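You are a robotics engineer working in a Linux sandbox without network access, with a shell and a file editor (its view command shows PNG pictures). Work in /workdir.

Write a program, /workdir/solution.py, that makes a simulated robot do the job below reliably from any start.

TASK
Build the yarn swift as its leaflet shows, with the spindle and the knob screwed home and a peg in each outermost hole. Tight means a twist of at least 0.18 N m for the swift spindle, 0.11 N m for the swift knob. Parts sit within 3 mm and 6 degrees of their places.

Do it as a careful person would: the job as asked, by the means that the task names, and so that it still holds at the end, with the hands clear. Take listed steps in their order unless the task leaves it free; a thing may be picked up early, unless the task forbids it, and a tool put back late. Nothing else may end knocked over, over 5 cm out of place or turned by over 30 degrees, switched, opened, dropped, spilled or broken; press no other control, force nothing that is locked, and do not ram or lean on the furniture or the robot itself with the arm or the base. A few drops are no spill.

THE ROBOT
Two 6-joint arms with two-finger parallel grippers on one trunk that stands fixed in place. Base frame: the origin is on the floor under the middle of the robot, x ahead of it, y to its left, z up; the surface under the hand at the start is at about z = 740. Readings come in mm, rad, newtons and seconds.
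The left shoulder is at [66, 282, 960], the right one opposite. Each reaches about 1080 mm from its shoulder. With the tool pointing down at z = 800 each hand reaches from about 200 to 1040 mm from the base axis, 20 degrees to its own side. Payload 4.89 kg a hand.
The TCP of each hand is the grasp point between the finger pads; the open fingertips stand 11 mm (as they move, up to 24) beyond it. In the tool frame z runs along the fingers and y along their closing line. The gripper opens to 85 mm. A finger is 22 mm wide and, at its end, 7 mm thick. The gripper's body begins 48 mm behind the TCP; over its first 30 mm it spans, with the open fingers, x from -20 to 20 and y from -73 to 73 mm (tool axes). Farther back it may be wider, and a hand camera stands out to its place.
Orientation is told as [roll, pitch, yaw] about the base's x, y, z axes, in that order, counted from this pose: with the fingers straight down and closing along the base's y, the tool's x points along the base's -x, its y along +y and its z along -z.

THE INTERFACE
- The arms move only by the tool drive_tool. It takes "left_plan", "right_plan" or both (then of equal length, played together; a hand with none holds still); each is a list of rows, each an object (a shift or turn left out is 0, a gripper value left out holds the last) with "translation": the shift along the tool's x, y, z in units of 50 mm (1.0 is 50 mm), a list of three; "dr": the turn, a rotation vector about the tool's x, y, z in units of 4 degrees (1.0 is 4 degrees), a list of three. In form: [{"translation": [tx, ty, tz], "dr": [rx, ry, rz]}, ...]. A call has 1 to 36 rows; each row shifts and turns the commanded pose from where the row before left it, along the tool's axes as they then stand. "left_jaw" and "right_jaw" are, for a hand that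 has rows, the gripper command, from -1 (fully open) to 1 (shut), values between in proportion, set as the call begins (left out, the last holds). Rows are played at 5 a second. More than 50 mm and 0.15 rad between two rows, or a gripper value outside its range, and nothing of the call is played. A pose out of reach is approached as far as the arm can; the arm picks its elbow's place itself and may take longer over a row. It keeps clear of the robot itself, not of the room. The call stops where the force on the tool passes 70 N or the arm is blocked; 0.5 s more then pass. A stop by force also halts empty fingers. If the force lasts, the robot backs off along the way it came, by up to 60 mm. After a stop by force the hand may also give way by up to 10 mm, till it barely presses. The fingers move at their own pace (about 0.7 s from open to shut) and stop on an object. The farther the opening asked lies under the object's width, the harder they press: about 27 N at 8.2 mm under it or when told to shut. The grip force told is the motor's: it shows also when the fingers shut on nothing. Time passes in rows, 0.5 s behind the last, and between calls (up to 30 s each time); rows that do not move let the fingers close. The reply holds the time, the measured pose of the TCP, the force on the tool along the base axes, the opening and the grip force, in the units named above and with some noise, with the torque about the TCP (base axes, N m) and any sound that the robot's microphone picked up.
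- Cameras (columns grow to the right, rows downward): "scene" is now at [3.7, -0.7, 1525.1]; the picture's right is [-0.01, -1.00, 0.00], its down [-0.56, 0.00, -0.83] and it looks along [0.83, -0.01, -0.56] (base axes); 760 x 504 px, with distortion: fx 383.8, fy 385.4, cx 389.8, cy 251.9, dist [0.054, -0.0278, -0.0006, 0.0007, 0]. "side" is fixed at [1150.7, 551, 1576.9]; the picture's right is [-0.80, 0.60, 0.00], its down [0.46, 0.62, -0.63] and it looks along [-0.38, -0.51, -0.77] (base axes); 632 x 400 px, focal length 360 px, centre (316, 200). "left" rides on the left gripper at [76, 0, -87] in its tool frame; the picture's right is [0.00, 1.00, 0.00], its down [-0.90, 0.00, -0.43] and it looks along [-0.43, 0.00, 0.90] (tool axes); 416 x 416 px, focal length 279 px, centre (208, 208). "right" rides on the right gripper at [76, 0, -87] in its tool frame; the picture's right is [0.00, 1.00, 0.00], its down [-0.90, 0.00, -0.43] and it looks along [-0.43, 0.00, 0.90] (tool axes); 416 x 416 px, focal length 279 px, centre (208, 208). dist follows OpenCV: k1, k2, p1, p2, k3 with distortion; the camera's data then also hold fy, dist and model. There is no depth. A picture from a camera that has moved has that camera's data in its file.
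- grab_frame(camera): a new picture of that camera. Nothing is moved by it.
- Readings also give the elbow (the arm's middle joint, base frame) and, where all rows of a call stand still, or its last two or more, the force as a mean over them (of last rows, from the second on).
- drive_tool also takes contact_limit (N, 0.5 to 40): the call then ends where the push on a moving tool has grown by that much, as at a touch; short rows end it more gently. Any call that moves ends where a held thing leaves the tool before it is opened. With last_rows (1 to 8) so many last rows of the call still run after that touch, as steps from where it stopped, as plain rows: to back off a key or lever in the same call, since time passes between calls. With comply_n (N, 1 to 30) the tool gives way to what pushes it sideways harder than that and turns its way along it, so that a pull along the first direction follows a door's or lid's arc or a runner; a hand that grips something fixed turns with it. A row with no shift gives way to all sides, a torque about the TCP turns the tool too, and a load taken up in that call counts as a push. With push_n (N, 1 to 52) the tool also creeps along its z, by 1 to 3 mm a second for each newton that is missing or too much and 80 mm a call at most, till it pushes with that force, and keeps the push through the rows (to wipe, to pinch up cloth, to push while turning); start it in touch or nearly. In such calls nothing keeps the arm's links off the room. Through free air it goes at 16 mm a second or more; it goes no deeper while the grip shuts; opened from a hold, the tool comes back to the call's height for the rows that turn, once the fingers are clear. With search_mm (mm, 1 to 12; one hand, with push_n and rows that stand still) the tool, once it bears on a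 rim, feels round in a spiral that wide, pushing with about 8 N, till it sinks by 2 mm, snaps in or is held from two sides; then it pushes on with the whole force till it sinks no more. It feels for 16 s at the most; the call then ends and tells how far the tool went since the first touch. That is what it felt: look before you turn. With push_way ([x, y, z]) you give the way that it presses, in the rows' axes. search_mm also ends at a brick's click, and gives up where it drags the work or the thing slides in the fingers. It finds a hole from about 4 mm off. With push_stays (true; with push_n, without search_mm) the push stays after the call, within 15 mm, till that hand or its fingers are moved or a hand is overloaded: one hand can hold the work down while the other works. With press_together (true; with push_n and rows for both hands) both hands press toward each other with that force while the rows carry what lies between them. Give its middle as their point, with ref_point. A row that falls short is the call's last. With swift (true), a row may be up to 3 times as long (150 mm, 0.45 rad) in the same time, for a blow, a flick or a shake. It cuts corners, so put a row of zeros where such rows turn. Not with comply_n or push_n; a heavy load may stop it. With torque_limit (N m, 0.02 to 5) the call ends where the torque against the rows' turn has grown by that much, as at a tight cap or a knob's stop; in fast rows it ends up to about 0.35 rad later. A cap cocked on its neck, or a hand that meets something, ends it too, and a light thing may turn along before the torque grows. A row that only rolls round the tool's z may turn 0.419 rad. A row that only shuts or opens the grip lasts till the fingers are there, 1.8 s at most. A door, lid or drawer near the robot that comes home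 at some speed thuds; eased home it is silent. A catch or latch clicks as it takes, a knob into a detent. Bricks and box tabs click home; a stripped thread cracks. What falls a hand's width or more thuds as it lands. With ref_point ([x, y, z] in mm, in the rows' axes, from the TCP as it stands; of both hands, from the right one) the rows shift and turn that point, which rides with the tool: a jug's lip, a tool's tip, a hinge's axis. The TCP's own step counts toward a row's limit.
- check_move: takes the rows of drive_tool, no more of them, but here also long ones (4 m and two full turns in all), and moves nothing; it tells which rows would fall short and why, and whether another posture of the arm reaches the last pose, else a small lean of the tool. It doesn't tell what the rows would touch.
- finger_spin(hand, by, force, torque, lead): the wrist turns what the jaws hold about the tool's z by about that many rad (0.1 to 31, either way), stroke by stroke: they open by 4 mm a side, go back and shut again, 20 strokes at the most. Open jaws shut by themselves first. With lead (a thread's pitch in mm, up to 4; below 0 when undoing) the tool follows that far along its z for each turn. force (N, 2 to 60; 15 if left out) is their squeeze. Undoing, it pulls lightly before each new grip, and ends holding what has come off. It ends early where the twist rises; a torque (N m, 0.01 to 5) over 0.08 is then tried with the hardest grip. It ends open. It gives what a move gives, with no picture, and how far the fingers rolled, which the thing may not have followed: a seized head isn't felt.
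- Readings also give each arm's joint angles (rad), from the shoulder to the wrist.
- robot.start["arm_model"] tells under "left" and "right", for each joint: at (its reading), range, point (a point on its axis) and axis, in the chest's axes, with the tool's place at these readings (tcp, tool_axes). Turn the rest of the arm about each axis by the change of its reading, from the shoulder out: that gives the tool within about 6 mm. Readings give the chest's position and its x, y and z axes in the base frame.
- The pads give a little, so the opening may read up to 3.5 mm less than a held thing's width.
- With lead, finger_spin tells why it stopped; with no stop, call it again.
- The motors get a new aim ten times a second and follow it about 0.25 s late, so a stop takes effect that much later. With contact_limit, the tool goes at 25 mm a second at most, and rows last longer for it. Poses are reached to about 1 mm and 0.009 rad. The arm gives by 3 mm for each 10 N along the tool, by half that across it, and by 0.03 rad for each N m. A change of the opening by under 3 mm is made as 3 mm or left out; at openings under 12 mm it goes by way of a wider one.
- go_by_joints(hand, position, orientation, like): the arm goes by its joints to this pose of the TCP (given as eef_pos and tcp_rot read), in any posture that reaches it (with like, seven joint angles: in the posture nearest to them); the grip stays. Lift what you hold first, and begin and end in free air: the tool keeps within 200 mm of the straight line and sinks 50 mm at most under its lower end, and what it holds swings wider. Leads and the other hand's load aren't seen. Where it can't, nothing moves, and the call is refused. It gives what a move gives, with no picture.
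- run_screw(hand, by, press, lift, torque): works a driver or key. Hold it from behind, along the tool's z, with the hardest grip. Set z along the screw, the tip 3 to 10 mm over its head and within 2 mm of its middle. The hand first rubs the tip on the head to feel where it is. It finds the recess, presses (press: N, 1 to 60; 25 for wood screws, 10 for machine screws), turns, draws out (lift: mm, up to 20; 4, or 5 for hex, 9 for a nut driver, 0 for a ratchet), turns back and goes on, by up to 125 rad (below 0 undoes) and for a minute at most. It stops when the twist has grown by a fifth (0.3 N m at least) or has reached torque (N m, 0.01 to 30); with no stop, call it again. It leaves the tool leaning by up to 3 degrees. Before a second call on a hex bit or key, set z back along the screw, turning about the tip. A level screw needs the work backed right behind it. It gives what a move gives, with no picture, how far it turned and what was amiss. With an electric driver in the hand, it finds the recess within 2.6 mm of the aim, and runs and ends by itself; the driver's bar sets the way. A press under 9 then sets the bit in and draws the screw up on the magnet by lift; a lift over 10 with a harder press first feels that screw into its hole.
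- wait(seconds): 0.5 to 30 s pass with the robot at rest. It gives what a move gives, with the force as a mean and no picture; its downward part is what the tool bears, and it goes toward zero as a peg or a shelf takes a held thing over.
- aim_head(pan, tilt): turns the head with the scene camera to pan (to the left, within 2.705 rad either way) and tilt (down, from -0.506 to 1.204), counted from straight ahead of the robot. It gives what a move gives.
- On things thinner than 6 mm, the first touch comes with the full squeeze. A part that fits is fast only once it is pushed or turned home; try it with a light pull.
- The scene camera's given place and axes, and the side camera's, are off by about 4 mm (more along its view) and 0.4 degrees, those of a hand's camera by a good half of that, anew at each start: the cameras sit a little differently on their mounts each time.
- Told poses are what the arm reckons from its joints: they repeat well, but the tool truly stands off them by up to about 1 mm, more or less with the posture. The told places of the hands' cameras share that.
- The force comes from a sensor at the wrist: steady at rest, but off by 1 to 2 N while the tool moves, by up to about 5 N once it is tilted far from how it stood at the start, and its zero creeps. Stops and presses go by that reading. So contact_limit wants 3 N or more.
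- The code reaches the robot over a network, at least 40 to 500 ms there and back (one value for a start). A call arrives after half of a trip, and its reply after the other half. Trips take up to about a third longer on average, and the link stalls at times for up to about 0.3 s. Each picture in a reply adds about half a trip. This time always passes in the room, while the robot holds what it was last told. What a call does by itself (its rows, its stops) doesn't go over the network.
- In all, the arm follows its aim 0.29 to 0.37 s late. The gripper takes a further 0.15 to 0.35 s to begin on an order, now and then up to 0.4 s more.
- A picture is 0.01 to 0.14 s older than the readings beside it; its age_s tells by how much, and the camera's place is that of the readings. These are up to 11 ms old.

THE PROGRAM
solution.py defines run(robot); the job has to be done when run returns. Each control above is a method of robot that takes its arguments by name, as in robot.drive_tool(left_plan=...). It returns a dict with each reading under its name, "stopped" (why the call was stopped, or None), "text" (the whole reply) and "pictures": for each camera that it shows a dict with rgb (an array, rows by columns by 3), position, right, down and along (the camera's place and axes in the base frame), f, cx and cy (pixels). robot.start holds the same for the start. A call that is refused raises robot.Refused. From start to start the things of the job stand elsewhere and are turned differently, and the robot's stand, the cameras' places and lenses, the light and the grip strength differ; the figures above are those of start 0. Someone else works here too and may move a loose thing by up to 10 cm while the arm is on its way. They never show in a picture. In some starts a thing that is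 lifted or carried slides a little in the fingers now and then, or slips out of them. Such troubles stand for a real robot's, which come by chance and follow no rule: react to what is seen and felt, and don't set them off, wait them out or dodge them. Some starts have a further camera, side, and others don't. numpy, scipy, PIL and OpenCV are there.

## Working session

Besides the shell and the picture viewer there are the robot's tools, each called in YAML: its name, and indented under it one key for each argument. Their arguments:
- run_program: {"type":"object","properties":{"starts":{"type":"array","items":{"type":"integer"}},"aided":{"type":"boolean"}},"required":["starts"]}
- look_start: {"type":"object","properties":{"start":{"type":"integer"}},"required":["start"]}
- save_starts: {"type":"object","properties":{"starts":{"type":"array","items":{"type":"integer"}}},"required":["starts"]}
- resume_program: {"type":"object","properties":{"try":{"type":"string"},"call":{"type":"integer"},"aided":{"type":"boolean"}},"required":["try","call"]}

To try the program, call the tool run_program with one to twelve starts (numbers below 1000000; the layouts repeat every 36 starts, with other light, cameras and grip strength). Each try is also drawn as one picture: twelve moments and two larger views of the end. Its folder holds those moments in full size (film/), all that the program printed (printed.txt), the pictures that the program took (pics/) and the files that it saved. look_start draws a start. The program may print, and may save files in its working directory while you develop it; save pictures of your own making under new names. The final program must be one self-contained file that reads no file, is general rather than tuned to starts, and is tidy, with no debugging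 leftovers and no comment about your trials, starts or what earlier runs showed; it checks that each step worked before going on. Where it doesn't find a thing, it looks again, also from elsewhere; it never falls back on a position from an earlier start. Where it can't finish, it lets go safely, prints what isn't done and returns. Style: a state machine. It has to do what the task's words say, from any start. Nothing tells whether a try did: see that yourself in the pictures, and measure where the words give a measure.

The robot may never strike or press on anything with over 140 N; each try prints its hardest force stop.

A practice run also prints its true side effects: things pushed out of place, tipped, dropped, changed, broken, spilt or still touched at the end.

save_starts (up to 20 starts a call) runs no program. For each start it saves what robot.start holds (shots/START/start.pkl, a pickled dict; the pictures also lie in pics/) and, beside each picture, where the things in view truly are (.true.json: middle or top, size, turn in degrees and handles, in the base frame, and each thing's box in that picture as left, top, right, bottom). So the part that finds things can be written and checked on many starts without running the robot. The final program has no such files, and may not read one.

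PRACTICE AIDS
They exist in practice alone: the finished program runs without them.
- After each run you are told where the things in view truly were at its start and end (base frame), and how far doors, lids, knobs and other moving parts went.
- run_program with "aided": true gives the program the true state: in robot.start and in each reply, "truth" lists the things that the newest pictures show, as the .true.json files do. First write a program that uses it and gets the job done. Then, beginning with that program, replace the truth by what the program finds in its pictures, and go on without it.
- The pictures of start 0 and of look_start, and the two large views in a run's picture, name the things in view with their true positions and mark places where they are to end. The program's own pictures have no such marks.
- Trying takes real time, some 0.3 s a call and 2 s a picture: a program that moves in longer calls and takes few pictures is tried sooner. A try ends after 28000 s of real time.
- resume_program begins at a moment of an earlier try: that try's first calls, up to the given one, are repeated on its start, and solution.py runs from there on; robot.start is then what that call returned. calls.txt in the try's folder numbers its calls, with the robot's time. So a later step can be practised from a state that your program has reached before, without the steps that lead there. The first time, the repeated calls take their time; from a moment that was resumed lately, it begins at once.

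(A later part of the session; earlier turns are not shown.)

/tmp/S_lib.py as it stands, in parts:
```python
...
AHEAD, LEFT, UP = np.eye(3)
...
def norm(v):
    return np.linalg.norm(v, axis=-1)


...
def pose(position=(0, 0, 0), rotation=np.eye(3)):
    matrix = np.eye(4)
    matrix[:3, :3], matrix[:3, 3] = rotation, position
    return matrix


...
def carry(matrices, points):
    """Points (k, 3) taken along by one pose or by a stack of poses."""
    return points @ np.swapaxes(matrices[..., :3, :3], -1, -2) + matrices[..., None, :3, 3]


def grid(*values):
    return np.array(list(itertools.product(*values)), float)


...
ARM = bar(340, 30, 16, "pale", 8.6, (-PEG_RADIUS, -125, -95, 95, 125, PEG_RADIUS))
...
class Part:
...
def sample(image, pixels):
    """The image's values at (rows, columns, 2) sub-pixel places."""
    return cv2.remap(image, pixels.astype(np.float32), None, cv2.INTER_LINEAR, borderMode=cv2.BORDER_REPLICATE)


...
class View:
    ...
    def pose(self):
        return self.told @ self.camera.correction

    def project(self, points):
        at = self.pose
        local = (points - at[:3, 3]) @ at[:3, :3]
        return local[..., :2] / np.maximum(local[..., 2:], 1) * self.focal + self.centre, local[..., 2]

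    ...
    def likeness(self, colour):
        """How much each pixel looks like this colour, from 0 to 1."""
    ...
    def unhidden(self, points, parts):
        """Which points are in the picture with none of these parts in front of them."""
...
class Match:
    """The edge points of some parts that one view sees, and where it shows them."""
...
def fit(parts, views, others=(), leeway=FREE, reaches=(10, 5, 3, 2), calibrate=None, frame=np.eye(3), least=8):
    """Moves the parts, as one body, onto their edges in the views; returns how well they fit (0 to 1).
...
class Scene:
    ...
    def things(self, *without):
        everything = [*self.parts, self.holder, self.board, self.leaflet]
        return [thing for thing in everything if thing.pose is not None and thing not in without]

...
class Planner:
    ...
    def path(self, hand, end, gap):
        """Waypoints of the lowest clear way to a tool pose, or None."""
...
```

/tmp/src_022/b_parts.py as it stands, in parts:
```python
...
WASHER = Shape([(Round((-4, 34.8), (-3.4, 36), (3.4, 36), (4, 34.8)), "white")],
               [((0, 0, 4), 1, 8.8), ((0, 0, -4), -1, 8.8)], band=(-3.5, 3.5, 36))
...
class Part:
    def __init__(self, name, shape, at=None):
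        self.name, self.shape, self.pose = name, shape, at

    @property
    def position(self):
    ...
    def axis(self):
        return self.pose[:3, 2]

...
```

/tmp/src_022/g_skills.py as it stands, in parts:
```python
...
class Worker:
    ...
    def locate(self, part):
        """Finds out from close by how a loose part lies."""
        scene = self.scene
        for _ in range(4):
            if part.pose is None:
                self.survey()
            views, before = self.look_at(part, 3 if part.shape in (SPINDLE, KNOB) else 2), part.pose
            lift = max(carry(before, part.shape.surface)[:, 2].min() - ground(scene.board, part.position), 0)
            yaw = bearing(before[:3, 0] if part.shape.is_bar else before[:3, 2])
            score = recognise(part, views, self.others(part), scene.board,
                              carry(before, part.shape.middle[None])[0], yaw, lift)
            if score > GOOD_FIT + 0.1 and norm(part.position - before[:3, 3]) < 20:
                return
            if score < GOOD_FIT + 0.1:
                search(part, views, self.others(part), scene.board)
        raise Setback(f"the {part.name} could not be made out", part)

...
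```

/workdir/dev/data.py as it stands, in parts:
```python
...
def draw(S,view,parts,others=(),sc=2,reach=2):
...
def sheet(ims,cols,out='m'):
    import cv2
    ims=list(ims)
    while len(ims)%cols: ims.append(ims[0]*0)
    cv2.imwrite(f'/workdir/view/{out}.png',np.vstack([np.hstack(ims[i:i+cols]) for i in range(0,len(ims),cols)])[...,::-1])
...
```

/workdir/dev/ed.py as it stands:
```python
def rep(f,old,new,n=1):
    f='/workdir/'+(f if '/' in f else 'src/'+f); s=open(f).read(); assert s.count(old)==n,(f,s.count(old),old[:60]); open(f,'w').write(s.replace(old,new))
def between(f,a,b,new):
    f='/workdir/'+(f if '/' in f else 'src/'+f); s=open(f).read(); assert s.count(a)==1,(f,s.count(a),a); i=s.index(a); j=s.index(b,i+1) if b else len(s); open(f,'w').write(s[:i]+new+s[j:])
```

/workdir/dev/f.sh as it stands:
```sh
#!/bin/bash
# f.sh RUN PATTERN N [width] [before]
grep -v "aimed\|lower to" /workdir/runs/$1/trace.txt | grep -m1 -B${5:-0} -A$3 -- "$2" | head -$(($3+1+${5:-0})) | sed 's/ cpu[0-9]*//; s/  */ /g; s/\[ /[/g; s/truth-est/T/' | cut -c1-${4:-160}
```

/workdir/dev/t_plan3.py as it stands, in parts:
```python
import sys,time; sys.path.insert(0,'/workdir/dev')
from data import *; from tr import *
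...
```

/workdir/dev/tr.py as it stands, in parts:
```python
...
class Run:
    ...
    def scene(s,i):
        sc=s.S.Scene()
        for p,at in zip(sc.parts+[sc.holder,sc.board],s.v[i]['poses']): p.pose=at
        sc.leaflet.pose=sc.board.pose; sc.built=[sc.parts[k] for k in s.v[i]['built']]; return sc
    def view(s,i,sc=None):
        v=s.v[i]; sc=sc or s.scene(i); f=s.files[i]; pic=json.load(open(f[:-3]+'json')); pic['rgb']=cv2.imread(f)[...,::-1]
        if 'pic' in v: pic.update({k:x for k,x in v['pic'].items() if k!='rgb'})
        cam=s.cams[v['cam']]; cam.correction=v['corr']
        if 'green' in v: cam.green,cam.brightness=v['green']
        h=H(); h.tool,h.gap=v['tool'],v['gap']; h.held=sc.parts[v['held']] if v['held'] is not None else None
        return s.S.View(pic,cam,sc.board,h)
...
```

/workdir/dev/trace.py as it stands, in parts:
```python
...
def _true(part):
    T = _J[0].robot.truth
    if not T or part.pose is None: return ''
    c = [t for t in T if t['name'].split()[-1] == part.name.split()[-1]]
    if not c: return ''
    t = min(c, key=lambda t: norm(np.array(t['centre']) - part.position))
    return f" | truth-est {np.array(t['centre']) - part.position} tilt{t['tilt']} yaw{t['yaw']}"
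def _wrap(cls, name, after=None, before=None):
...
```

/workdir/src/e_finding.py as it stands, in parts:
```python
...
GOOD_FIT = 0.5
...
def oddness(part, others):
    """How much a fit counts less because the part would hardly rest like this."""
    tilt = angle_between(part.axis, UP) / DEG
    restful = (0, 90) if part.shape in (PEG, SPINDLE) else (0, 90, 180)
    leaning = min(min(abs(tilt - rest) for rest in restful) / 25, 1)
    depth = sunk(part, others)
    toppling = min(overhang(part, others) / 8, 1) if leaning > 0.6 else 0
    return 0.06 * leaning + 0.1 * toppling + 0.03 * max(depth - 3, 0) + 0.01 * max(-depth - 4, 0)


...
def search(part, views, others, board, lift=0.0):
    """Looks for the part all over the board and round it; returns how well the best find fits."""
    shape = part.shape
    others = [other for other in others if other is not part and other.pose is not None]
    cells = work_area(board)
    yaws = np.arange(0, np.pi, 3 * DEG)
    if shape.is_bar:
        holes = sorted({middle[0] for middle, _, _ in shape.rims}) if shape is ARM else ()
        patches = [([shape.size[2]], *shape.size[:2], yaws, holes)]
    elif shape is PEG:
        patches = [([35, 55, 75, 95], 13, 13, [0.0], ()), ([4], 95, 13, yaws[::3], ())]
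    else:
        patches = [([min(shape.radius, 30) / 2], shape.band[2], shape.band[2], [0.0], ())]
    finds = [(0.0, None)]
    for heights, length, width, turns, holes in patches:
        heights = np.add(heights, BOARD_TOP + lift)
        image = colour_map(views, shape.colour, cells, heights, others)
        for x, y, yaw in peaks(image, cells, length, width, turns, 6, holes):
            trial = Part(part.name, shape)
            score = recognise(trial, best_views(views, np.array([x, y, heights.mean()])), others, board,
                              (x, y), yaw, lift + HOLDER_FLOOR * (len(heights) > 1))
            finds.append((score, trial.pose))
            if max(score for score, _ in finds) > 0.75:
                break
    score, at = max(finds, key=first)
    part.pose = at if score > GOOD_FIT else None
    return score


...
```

View /workdir/view/m.png

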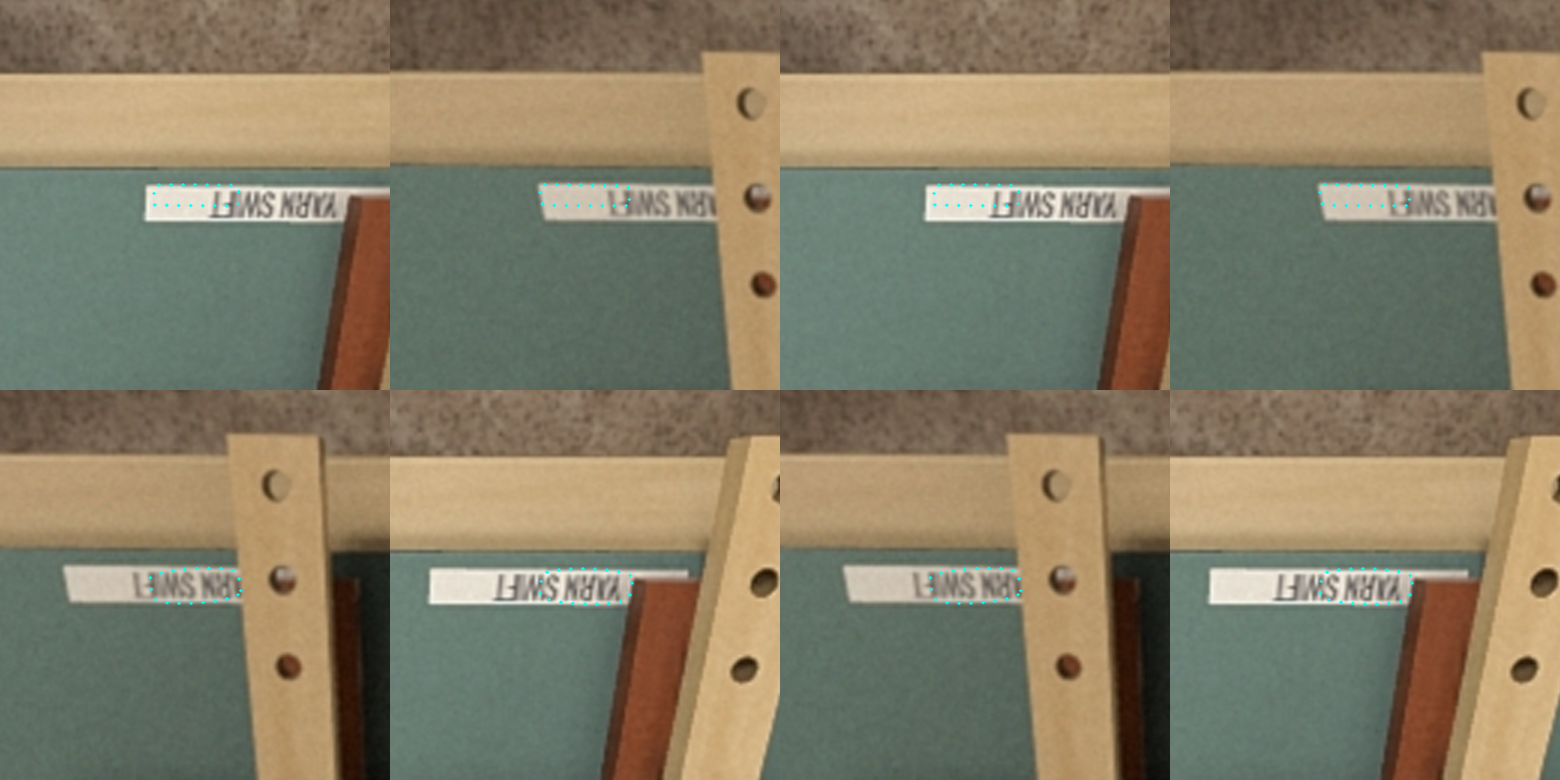

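```bash
cd /workdir && cat > /tmp/e2.py <<'E'
import sys; sys.path.insert(0,'/workdir/dev')
from ed import *
rep('e_finding.py','''    return 0.06 * leaning + 0.1 * toppling + 0.03''','''    on_edge = (part.shape is WASHER) * (1 - abs(part.axis[2])) ** 2
    return 0.06 * leaning + 0.1 * toppling + 0.2 * on_edge + 0.03''')
rep('e_finding.py','''            finds.append((score, trial.pose))
''','''            finds.append((score - 0.08 * sum(norm(trial.position - miss) < 30 for miss in part.misses), trial.pose))
''')
rep('b_parts.py','''        self.name, self.shape, self.pose = name, shape, at
''','''        self.name, self.shape, self.pose = name, shape, at
        self.misses = []  # the places at which a close look has not found it
''')
rep('g_skills.py','''            if score < GOOD_FIT + 0.1:
                search(''','''            if score < GOOD_FIT + 0.1:
                part.misses.append(before[:3, 3])
                search(''')
rep('g_skills.py','''            if score > GOOD_FIT + 0.1 and norm(part.position - before[:3, 3]) < 20:
                return
''','''            if score > GOOD_FIT + 0.1 and norm(part.position - before[:3, 3]) < 20:
                part.misses.clear()
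                return
''')
E
python /tmp/e2.py; python dev/stat.py 022; awk '/== PEGS/{p=1} p' runs/022_start21/trace.txt | sed 's/ cpu[0-9]*//; s/  */ /g; s/\[ /[/g; s/truth-est/T/' | cut -c1-170 | grep -v "came down\|located\|picked" | head -90
```

```text
1 t1396  SU: CHSI: FO:aL1L1 CRFO:R1!L1 SP:L1 TISP: LOWA:L1 LOAR:L1 UPAR:L1 UPWA:L1 KN:L1 TIKN: PE:~R2R3~R1R1 IN:
2 t432  SU: CHSI: FO:L1 CRFO:R!a!a!a!a!a!a!a!
10 t1299  SU: CHSI: FO:L1 CRFO:R1 SP:aR1R1 TISP: LOWA:R1 LOAR:L1 UPAR:L!L1 UPWA:L1 KN:R1 TIKN: PE:R1R1R1R1 IN:
12 t1421  SU: CHSI: FO:aL1aL1L1 CRFO:aaR1R1 SP:R1 TISP: LOWA:L1 LOAR:L1 UPAR:L1 UPWA:L1 KN:L1 TIKN: PE:~L1R!R1R1~R1 IN:
15 t1607  SU: CHSI: FO:aR1L1 CRFO:R1 SP:aR1L1 TISP: LOWA:L1 LOAR:L!R!1R1L1 UPAR:L1 UPWA:R1 KN:L1 TIKN: PE:~R1L!L1R1R1 IN:
16 t1285  SU: CHSI: FO:L1 CRFO:aaL1L1 SP:R1 TISP: LOWA:L1 LOAR:L1 UPAR:L1 UPWA:L1 KN:L1 TIKN: PE:~L1R5R1R1 IN:
17 t1160  SU: CHSI: FO:L1 CRFO:R1 SP:L1 TISP: LOWA:L1 LOAR:L1 UPAR:L1 UPWA:R1 KN:L1 TIKN: PE:R3R1R1R1 IN:
19 t1263  SU: CHSI: FO:aL!aL1L1 CRFO:R1 SP:L1 TISP: LOWA:L1 LOAR:L1 UPAR:L1 UPWA:L1 KN:L1 TIKN: PE:~L1R1R1R1 IN:
21 t1381  SU: CHSI: FO:L1 CRFO:L1 SP:L1 TISP: LOWA:L1 LOAR:L1 UPAR:L1 UPWA:L1 KN:L1 TIKN: PE:R18!1R1R1R!1R5L1 IN:
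23 t1401  SU: CHSI: FO:L1 CRFO:R1 SP:aR1R1 TISP: LOWA:L1 LOAR:L1 UPAR:L1 UPWA:R1 KN:R1 TIKN: PE:R1R1R1!1~R1R1 IN:
27 t1286  SU: CHSI: FO:aR1L1 CRFO:R1 SP:R1 TISP: LOWA:L1 LOAR:L1 UPAR:L1 UPWA:L!L1 KN:L1 TIKN: PE:~R1R1R4L1 IN:
29 t1851  SU: CHSI: FO:aL1aL1L1 CRFO:L1!L1 SP:L1 TISP: LOWA:L1 LOAR:L1 UPAR:L1 UPWA:L!!!!!!!
[c291 v83 t862] == PEGS
[c295 v85 t871] pick peg right lean-8 cost0.5 open30 grip [1.7 0. 22.7] goal [812.6 -4.8 856.5] tilt0.0 yaw14.5
[c308 v88 t894] grip change [-0.5 -0.1 0. ] [0.1 0.2 -0. ] score 0.72 | T [0.1 -0.2 -0. ] tilt0 yaw-80.0
[c308 v88 t894] swift 0.71 [736.9 132.1 758. ] tilt0.0 yaw-150.2 | T [0.1 -1.1 0. ] tilt0 yaw-150.0 armyaw-150.4
[c311 v88 t898] aimed err [-0.5 0.9 -0.3] at [814.1 -3.4 874.4]
[c312 v88 t901] lower to 864.4: touched False z 864.3
[c313 v88 t902] lower to 852.4: touched True z 860.9
[c318 v90 t906] grip change [0.2 -0. -0.1] [-0. 0.2 0. ] score 0.77 | T [0.7 -0.3 0.2] tilt0 yaw-80.0
[c318 v90 t906] swift 0.67 [736.7 132.4 758. ] tilt0.0 yaw-150.2 | T [0.3 -1.4 0. ] tilt0 yaw-150.0 armyaw-150.3
[c319 v90 t908] aimed err [-0.3 0.3 0. ] at [815.1 -2.6 874.1]
[c320 v90 t911] lower to 864.1: touched False z 864.5
[c321 v90 t913] lower to 852.1: touched True z 862.4
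[c325 v90 t917] aimed err [-0.3 0.4 -0.6] at [814.6 -1.7 874.1]
[c326 v90 t920] lower to 864.1: touched False z 864.3
[c327 v90 t922] lower to 852.1: touched True z 861.9
[c330 v90 t925] aimed err [0.2 -0.3 0. ] at [813.5 -1.7 874.1]
[c331 v90 t928] lower to 864.1: touched False z 863.7
[c332 v90 t930] lower to 852.1: touched True z 860.8
[c335 v90 t933] aimed err [-0.3 -0.8 0.4] at [812.9 -2.6 874.1]
[c336 v90 t936] lower to 864.1: touched False z 864.8
[c337 v90 t938] lower to 852.1: touched True z 862.5
[c339 v90 t940] aimed err [-0.3 0.2 -0.6] at [813.5 -3.6 874.1]
[c340 v90 t943] lower to 864.1: touched False z 865.0
[c341 v90 t944] lower to 852.1: touched True z 862.3
[c344 v90 t948] aimed err [-0.8 0.2 -0.4] at [814.6 -3.6 874.1]
[c345 v90 t950] lower to 864.1: touched False z 863.6
[c346 v90 t952] lower to 852.1: touched True z 862.4
[c351 v92 t956] grip change [-0.2 -0. 0. ] [-0. -0.1 0. ] score 0.74 | T [-0.4 0.4 -0.4] tilt0 yaw-80.0
[c351 v92 t956] swift 0.65 [736.8 132.4 758. ] tilt0.0 yaw-150.2 | T [0.2 -1.4 0. ] tilt0 yaw-150.0 armyaw-149.8
[c352 v92 t958] aimed err [-0.4 0.4 -0.4] at [816.9 -1.8 874.7]
[c353 v92 t961] lower to 864.7: touched False z 865.0
[c354 v92 t962] lower to 852.7: touched True z 862.2
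[c357 v92 t966] aimed err [-0.1 0.2 -0.4] at [816.6 -0.7 874.7]
[c358 v92 t968] lower to 864.7: touched False z 865.6
[c359 v92 t970] lower to 852.7: touched True z 862.4
[c361 v92 t972] aimed err [-0.3 0.4 -0.6] at [815.7 0.1 874.7]
[c362 v92 t975] lower to 864.7: touched False z 865.9
[c363 v92 t977] lower to 852.7: touched True z 862.6
[c365 v92 t979] aimed err [-0.1 -0.1 -0.5] at [814.5 0.2 874.7]
[c366 v92 t982] lower to 864.7: touched False z 865.1
[c367 v92 t983] lower to 852.7: touched True z 862.6
[c370 v92 t987] aimed err [0.3 0.3 -0.4] at [813.5 -0.3 874.7]
[c371 v92 t990] lower to 864.7: touched False z 865.9
[c372 v92 t991] lower to 852.7: touched True z 862.6
[c376 v92 t996] aimed err [-0.2 -0.4 -0.6] at [812.8 -1.3 874.7]
[c377 v92 t999] lower to 864.7: touched False z 865.2
[c378 v92 t1000] lower to 852.7: touched True z 862.6
[c380 v92 t1002] aimed err [-0.7 0.2 -0.2] at [812.8 -2.4 874.7]
[c381 v92 t1005] lower to 864.7: touched False z 864.3
[c382 v92 t1007] lower to 852.7: touched True z 862.5
[c384 v92 t1009] aimed err [-0.2 -0.1 -0. ] at [813.5 -3.4 874.7]
[c385 v92 t1012] lower to 864.7: touched False z 864.5
[c386 v92 t1013] lower to 852.7: touched True z 862.7
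[c388 v92 t1016] aimed err [-0.6 -0.6 -1.2] at [814.5 -3.9 874.7]
[c389 v92 t1018] lower to 864.7: touched False z 865.4
[c390 v92 t1020] lower to 852.7: touched True z 862.6
[c392 v92 t1022] aimed err [-0.1 0.1 -0.3] at [815.7 -3.8 874.7]
[c393 v92 t1025] lower to 864.7: touched False z 864.7
[c394 v92 t1026] lower to 852.7: touched True z 862.4
[c396 v92 t1029] aimed err [-0.1 -0. -0. ] at [816.6 -3. 874.7]
[c397 v92 t1032] lower to 864.7: touched False z 864.5
[c398 v92 t1033] lower to 852.7: touched True z 860.2
[c399 v92 t1034] SETBACK the peg does not go into its place
[c402 v93 t1039] grip change [-0.1 0.1 -0.1] [-0.1 0.4 0. ] score 0.71 | T [-0.6 -0.2 0.4] tilt0 yaw-90.0
[c404 v93 t1041] aimed err [-0.1 0.2 0.2] at [884.7 -165. 825.5]
[c405 v93 t1045] lower to 798.5: touched True z 806.6
[c426 v101 t1069] swift 0.82 [736.4 130.7 758.3] tilt0.0 yaw-150.2 | T [0.6 0.3 -0.3] tilt0 yaw-150.0 armyaw-149.0
[c426 v101 t1069] survey peg [884. -165. 806.] t0; peg [785. -165. 807.] t0; peg [734. -164. 806.] t0; peg [835. -164. 807.] t0
[c426 v101 t1069] == PEGS
[c430 v103 t1077] pick peg right lean-8 cost0.6 open30 grip [1.7 0. 22.7] goal [816.3 -2.1 856.8] tilt0.0 yaw-14.0
[c440 v106 t1094] grip change [-0.3 -0. -0. ] [-0. 0.1 0. ] score 0.83 | T [-0.1 0.3 -0.7] tilt0 yaw-75.0
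[c440 v106 t1094] swift 0.70 [736.7 131.4 758. ] tilt0.0 yaw-150.1 | T [0.3 -0.4 -0. ] tilt0 yaw-150.0 armyaw-149.1
[c441 v106 t1096] aimed err [-0.2 -0.4 -0.7] at [817. -2.1 874.4]
[c442 v106 t1099] lower to 864.4: touched False z 865.3
[c443 v106 t1102] lower to 852.4: touched False z 853.0
[c449 v108 t1111] swift 0.74 [737. 131.5 758. ] tilt0.0 yaw-150.1 | T [0. -0.5 -0. ] tilt0 yaw-150.0 armyaw-149.3
[c449 v108 t1111] height_in_seat peg 0.3 | T [0.6 -0.4 -0.5] tilt0 yaw-75.0
[c449 v108 t1111] == PEGS
[c453 v110 t1117] pick peg right lean-8 cost0.9 open30 grip [1.7 0. 22.7] goal [657.8 264.8 856.5] tilt0.0 yaw0.7
[c463 v113 t1134] grip change [-0.4 0.1 -0. ] [-0.2 0.3 0. ] score 0.69 | T [0.2 0.1 -0.2] tilt0 yaw-65.0
[c463 v113 t1134] swift 0.80 [737.3 130.8 758. ] tilt0.0 yaw-150.2 | T [-0.3 0.2 0. ] tilt0 yaw-150.0 armyaw-148.8
[c464 v113 t1136] aimed err [-0.2 -0.6 0.1] at [657.1 263.5 874.4]
[c465 v113 t1139] lower to 864.4: touched False z 864.0
[c466 v113 t1141] lower to 852.4: touched False z 852.9
[c473 v115 t1155] swift 0.79 [736.7 129.7 758. ] tilt0.0 yaw-150.2 | T [0.3 1.3 0. ] tilt0 yaw-150.0 armyaw-148.9
[c473 v115 t1155] height_in_seat peg -1.2 | T [-0.1 -0.4 -0.5] tilt0 yaw-67.0
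[c473 v115 t1155] == PEGS
[c478 v117 t1168] pick peg right lean0 cost0.0 open30 grip [0. 0. 12.8] goal [604. 49.5 856.5] tilt0.0 yaw-28.9
[c488 v120 t1185] grip change [-0.3 0. -0.1] [-0.1 0.1 -0. ] score 0.61 | T [0.3 0.4 -0.3] tilt0 yaw-71.0
[c488 v120 t1185] swift 0.42 [737.1 131.3 758. ] tilt0.0 yaw-150.3 | T [-0.1 -0.3 -0. ] tilt0 yaw-150.0 armyaw-148.9
```

```bash
cd /workdir/dev && cat > t_peg.py <<'E'
from t_plan3 import *
def show_sight(name,pairs):
    r=Run(S,name); rows=[]
    for a,b in pairs:
        sc=r.scene(b+1); held=sc.parts[r.v[b]['held']]
        vs=[r.view(i) for i in (a,b)]
        tip=vs[1].held.position
        arm=min(sc.arms,key=lambda A:min(norm((A.position+s*155*A.pose[:3,0]-tip)[:2]) for s in(1,-1)))
        hole=min((arm.position+s*155*arm.pose[:3,0] for s in (1,-1)),key=lambda h:norm((h-tip)[:2]))
        t=Part('arm',ARM,arm.pose)
        oth=[p for p in sc.things(sc.leaflet,sc.board,arm,held)]
        s=fit([t],vs,oth,(1.5,1.5,1,.003,.02,.02),(5,3,2))
        h2=min((t.position+s_*155*t.pose[:3,0] for s_ in (1,-1)),key=lambda h:norm((h-tip)[:2]))
        print(name,a,b,'score %.2f'%s,hole,h2,[Match(v,[t],oth,2).size for v in vs],[(x['centre'],x['yaw']) for x in r.v[b]['truth'] if 'arm' in x['name']])
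        rows+=[draw(S,v,[t],oth,2) for v in vs]
    return rows
if __name__=='__main__':
    sheet([cv2.resize(i,(620,620),interpolation=cv2.INTER_AREA) for i in show_sight('022_start21',[(86,87),(104,105),(118,119)])],2)
E
python t_peg.py
```

```text
022_start21 86 87 score 0.88 [813.4  -2.7 813. ] [814.   -3.4 812.9] [119, 152] [([737.0, 131.0, 813.0], -151.0), ([737.0, 131.0, 813.0], -60.0)]
022_start21 104 105 score 0.79 [816.4  -1.6 813. ] [816.9  -2.1 812.9] [153, 157] [([737.0, 130.0, 813.0], -149.0), ([737.0, 130.0, 813.0], -59.0)]
022_start21 118 119 score 0.50 [604.3  51.3 813. ] [604.   50.8 812.9] [143, 59] [([737.0, 131.0, 813.0], -149.0), ([737.0, 131.0, 813.0], -59.0)]
```

View /workdir/view/m.png

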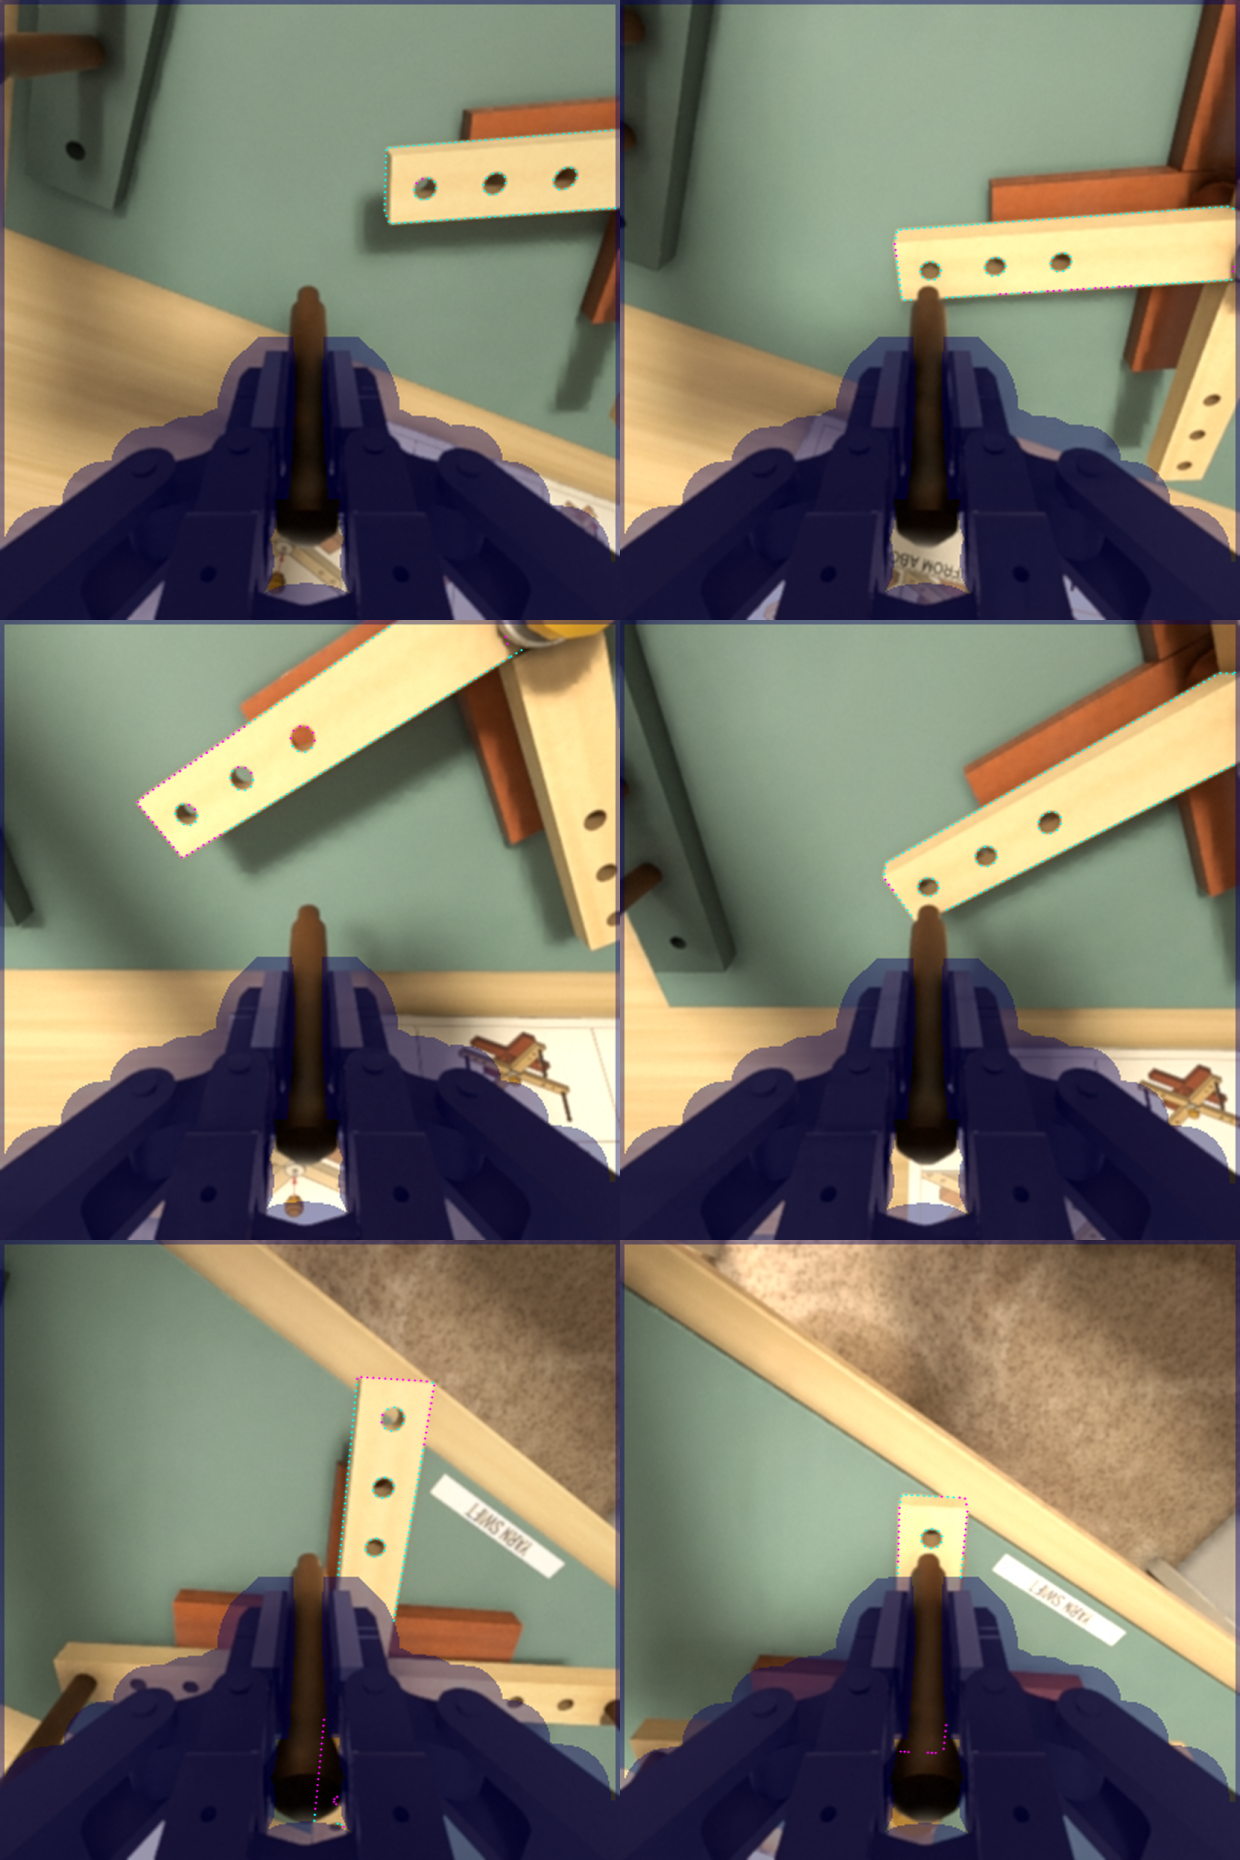

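```bash
cd /workdir && for s in 1 29; do awk '/== CROSS_FOOT/{p=1} /== SPINDLE/{p=0} p' runs/022_start$s/trace.txt | sed 's/ cpu[0-9]*//; s/  */ /g; s/\[ /[/g; s/truth-est/T/' | cut -c1-190 | head -16; echo; done; grep -h "came down" runs/022_start*/trace.txt -B4 | grep -A4 "at \[.* 78[0-9]\.[0-9]\]" | grep "came down" | sed 's/.*came down//' | tr '\n' ';'; echo; dev/f.sh 022_start15 "arm slipped" 22 200; dev/f.sh 022_start10 "did not get" 3 200 4
```

```text
[c80 v29 t166] == CROSS_FOOT
[c84 v31 t174] located cross foot [797.2 -175. 758. ] tilt180.0 yaw2.0 | T [1.8 -0. -0. ] tilt180 yaw2.0
[c84 v31 t174] pick cross foot right lean0 cost1.8 open56 grip [-35. 0. 18.5] goal [739. 58.4 761. ] tilt180.0 yaw76.8
[c91 v32 t193] picked gap 40.0
[c95 v34 t199] grip change [-0. 0. 0.] [0. 0. 0.] score 0.30 | T [1.6 -0.5 -39.6] tilt0 yaw167.0
[c95 v34 t199] swift 0.93 [739.8 58.3 758.1] tilt0.0 yaw-13.2 | T [0.2 -0.3 -0.1] tilt0 yaw167.0
[c97 v34 t202] aimed err [0.1 0.2 -0.6] at [739.8 58.3 780.1]
[c98 v34 t206] lower to 770.1: touched False z 770.7
[c99 v34 t207] lower to 760.1: touched True z 766.5
[c99 v34 t207] came down True 8.4
[c105 v36 t220] swift 0.84 [739.9 57.8 757.9] tilt0.0 yaw-13.2 | T [0.1 0.2 0.1] tilt0 yaw167.0
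[c105 v36 t220] height_in_seat cross foot None | T [0.2 -0.3 -0.1] tilt0 yaw167.0
[c105 v36 t220] SETBACK the cross foot does not sit right
[c124 v44 t247] swift 0.63 [740.7 58. 757.7] tilt0.0 yaw-13.2 | T [-0.7 0. 0.3] tilt0 yaw167.0
[c124 v44 t247] survey cross foot [753. 117. 763.] t175; arm [778. 335. 757.] t0; arm [776. 410. 757.] t180; peg [751. -257. 807.] t0; peg [900. -252. 806.] t0; peg [801. -255. 807.] t0; peg
[c124 v44 t247] == CROSS_FOOT

[c98 v33 t197] == CROSS_FOOT
[c103 v35 t209] located cross foot [789.1 -75.4 758. ] tilt180.0 yaw-0.2 | T [0.9 1.4 0. ] tilt180 yaw0.0
[c103 v35 t209] pick cross foot left lean0 cost1.9 open56 grip [-35. 0. 18.5] goal [739.9 231.2 761. ] tilt180.0 yaw-0.4
[c110 v36 t227] picked gap 40.0
[c114 v38 t233] grip change [0.5 0.5 0.1] [0. -0.2 0.5] score 0.87 | T [0.8 -0.7 0.3] tilt180 yaw0.0
[c114 v38 t233] swift 0.93 [739.9 230.7 757.8] tilt0.0 yaw89.5 | T [1.1 -1.7 0.2] tilt0 yaw-90.0
[c115 v38 t235] aimed err [-0.4 0.4 0.1] at [739.9 230.7 779.8]
[c116 v38 t238] lower to 769.8: touched False z 770.5
[c117 v38 t240] lower to 759.8: touched True z 765.3
[c117 v38 t240] came down True 7.6
[c123 v40 t249] swift 0.96 [740.1 230.8 758. ] tilt0.0 yaw89.6 | T [-0.1 -1.8 -0. ] tilt0 yaw-90.0
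[c123 v40 t249] height_in_seat cross foot None | T [0.1 -1.7 0.2] tilt0 yaw-90.0
[c123 v40 t249] SETBACK the cross foot does not sit right
[c143 v48 t277] swift 0.71 [739.5 231.1 757.8] tilt0.0 yaw89.8 | T [0.5 -2.1 0.2] tilt0 yaw-90.0
[c143 v48 t277] survey cross foot [741. 231. 758.] t180; arm [792. 513. 757.] t180; arm [791. 423. 757.] t0; peg [789. -155. 807.] t0; peg [739. -155. 807.] t0; peg [889. -156. 807.] t0; peg
[c143 v48 t277] == CROSS_FOOT

 True 8.4; True 7.9; True 2.1; True 1.8; True 7.3; True 1.6;
[c216 v63 t639] SETBACK the arm slipped out of the fingers
[c235 v71 t666] swift 0.64 [809.1 127.8 758.1] tilt0.0 yaw179.5 | T [0.9 0.2 -0.1] tilt0 yaw180.0
[c235 v71 t666] survey arm [847. 398. 757.] t180; arm [840. 185. 774.] t179; peg [799. -266. 807.] t0; peg [949. -266. 807.] t0; peg [849. -266. 807.] t0; peg [899. -266. 807.] t0; washer [951. 18. 75
[c235 v71 t666] == LOWER_ARM
[c239 v73 t677] located arm [856.9 177.8 775.3] tilt175.8 yaw161.8 | T [11.1 -2.8 -0.3] tilt180 yaw162.0
[c239 v73 t677] turn over right [-38. 0. 71.1] left [1.6 0. 25.8]
[c239 v73 t677] pick arm right lean-45 cost5.9 open46 grip [-38. 0. 71.1] goal [757.2 0. 1070. ] tilt90.0 yaw0.0
[c245 v74 t691] picked gap 30.4
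[c247 v75 t697] grip change [0. 0. -0.] [0. 0. 0.] score 0.10 | T [0.1 7.6 -11.2] tilt86 yaw-92.0
[c249 v76 t702] SETBACK the arm is not where it was
[c253 v77 t716] grip change [0. -0. 0.] [-0. -0. 0.] score 0.10 | T [9.9 -6. -6.3] tilt175 yaw150.0
[c277 v85 t752] swift 0.74 [809. 128. 758.2] tilt0.0 yaw179.4 | T [1. 0. -0.2] tilt0 yaw180.0
[c277 v85 t752] survey arm [847. 398. 757.] t180; arm [807. -74. 757.] t180; peg [799. -266. 807.] t0; peg [949. -265. 807.] t0; peg [849. -266. 807.] t0; peg [899. -266. 807.] t0; washer [951. 18. 75
[c277 v85 t752] == LOWER_ARM
[c281 v87 t763] located arm [815.6 -78.8 757. ] tilt180.0 yaw150.1 | T [1.4 -0.2 0. ] tilt180 yaw150.0
[c281 v87 t763] turn over right [4.8 0. 29. ] left [53.9 0. -20.9]
[c281 v87 t763] pick arm right lean-45 cost3.0 open46 grip [4.8 0. 29. ] goal [757.2 0. 1070. ] tilt90.0 yaw0.0
[c287 v88 t779] picked gap 30.0
[c289 v89 t784] grip change [-0.1 -0.5 0.5] [0.2 -0.6 0.2] score 0.63 | T [0.9 1.2 -1.3] tilt90 yaw-158.0
[c299 v91 t811] grip change [-1.3 -0.3 -0.5] [0.1 -0.6 0.3] score 0.80 | T [-0.2 0.3 -0.4] tilt1 yaw149.0
[c308 v93 t831] located arm [808.1 -73.6 757. ] tilt0.0 yaw149.6 | T [-1.1 -0.4 0. ] tilt0 yaw149.0
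[c308 v93 t831] pick arm left lean0 cost1.4 open46 grip [0. 0. 18.7] goal [809. 128. 813.2] tilt0.0 yaw179.4
[c314 v94 t845] picked gap 30.0
[c201 v62 t604] height_in_seat arm 0.5 | T [1.7 -0.8 0.1] tilt0 yaw136.0
[c201 v62 t604] == UPPER_ARM
[c205 v64 t614] located arm [779.9 346.2 757. ] tilt180.0 yaw0.5 | T [1.1 -0.2 0. ] tilt180 yaw1.0
[c205 v64 t614] pick arm left lean0 cost1.4 open46 grip [35. 0. 20.7] goal [711.4 45.9 816. ] tilt180.0 yaw46.0
[c212 v65 t628] SETBACK the fingers did not get the arm right
[c231 v73 t653] swift 0.81 [712.3 45.4 757.6] tilt0.0 yaw136.3 | T [0.7 -0.4 0.4] tilt0 yaw136.0 armyaw136.0
[c231 v73 t653] survey arm [785. 282. 757.] t180; peg [738. -320. 806.] t0; peg [788. -320. 806.] t0; peg [887. -319. 807.] t0; peg [837. -319. 807.] t0; washer [747. 410. 748.] t20; knob [807. -145. 
[c231 v73 t653] == UPPER_ARM
```

```bash
cd /workdir/dev && cat > t_sat.py <<'E'
from t_plan3 import *
import glob
rows=[]
for name in ['022_start%d'%s for s in (1,10,12,15,16,17,19,21,23,27)]:
    r=Run(S,name)
    for i in range(20,len(r.v),3):
        sc=r.scene(min(i+1,len(r.v)-1)); v=None
        for a in sc.arms:
            if a.pose is None or a not in sc.built: continue
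            v=v or r.view(i)
            pts=carry(a.pose,grid([-140,-110,-70,-50,50,70,110,140],[-9,9],[8*np.sign(a.axis[2])]))
            ok=v.unhidden(pts+UP*.5,[p for p in sc.things(a,sc.board,sc.leaflet)]+([v.held] if v.held else []))
            if ok.sum()<4: continue
            px=v.project(pts[ok])[0][None]
            rows.append(np.concatenate([np.median(sample(v.rgb,px)[0],0),np.median(sample(v.chroma,px)[0],0),[np.median(sample(v.likeness('pale'),px))]]))
R=np.array(rows); np.set_printoptions(precision=2)
for lo,hi in((0,150),(150,180),(180,200),(200,215),(215,225),(225,235),(235,245),(245,256)):
    m=(R[:,1]>=lo)&(R[:,1]<hi)
    if m.any(): print(lo,m.sum(),np.median(R[m],0),'like p10 %.2f'%np.percentile(R[m,5],10),'R/G',np.percentile(R[m,3],[5,95]),'B/G',np.percentile(R[m,4],[5,95]))
E
python t_sat.py
```

```text
0 43 [144.14 124.3   86.21   0.36  -0.25   0.97] like p10 0.85 R/G [0.33 0.38] B/G [-0.28 -0.22]
150 123 [198.98 168.09 118.17   0.34  -0.23   0.99] like p10 0.97 R/G [0.29 0.36] B/G [-0.26 -0.21]
180 79 [224.16 188.12 134.19   0.33  -0.22   1.  ] like p10 0.97 R/G [0.27 0.35] B/G [-0.25 -0.19]
200 25 [245.15 206.15 150.6    0.32  -0.21   1.  ] like p10 0.99 R/G [0.28 0.34] B/G [-0.24 -0.18]
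215 22 [254.27 220.04 156.     0.28  -0.2    0.99] like p10 0.82 R/G [0.26 0.3 ] B/G [-0.22 -0.19]
225 7 [254.59 227.22 160.03   0.24  -0.19   0.72] like p10 0.62 R/G [0.23 0.26] B/G [-0.2  -0.16]
235 1 [254.99 240.05 169.45   0.19  -0.18   0.22] like p10 0.22 R/G [0.19 0.19] B/G [-0.18 -0.18]
245 5 [254.97 248.56 176.01   0.15  -0.18   0.07] like p10 0.05 R/G [0.13 0.16] B/G [-0.2  -0.17]
```

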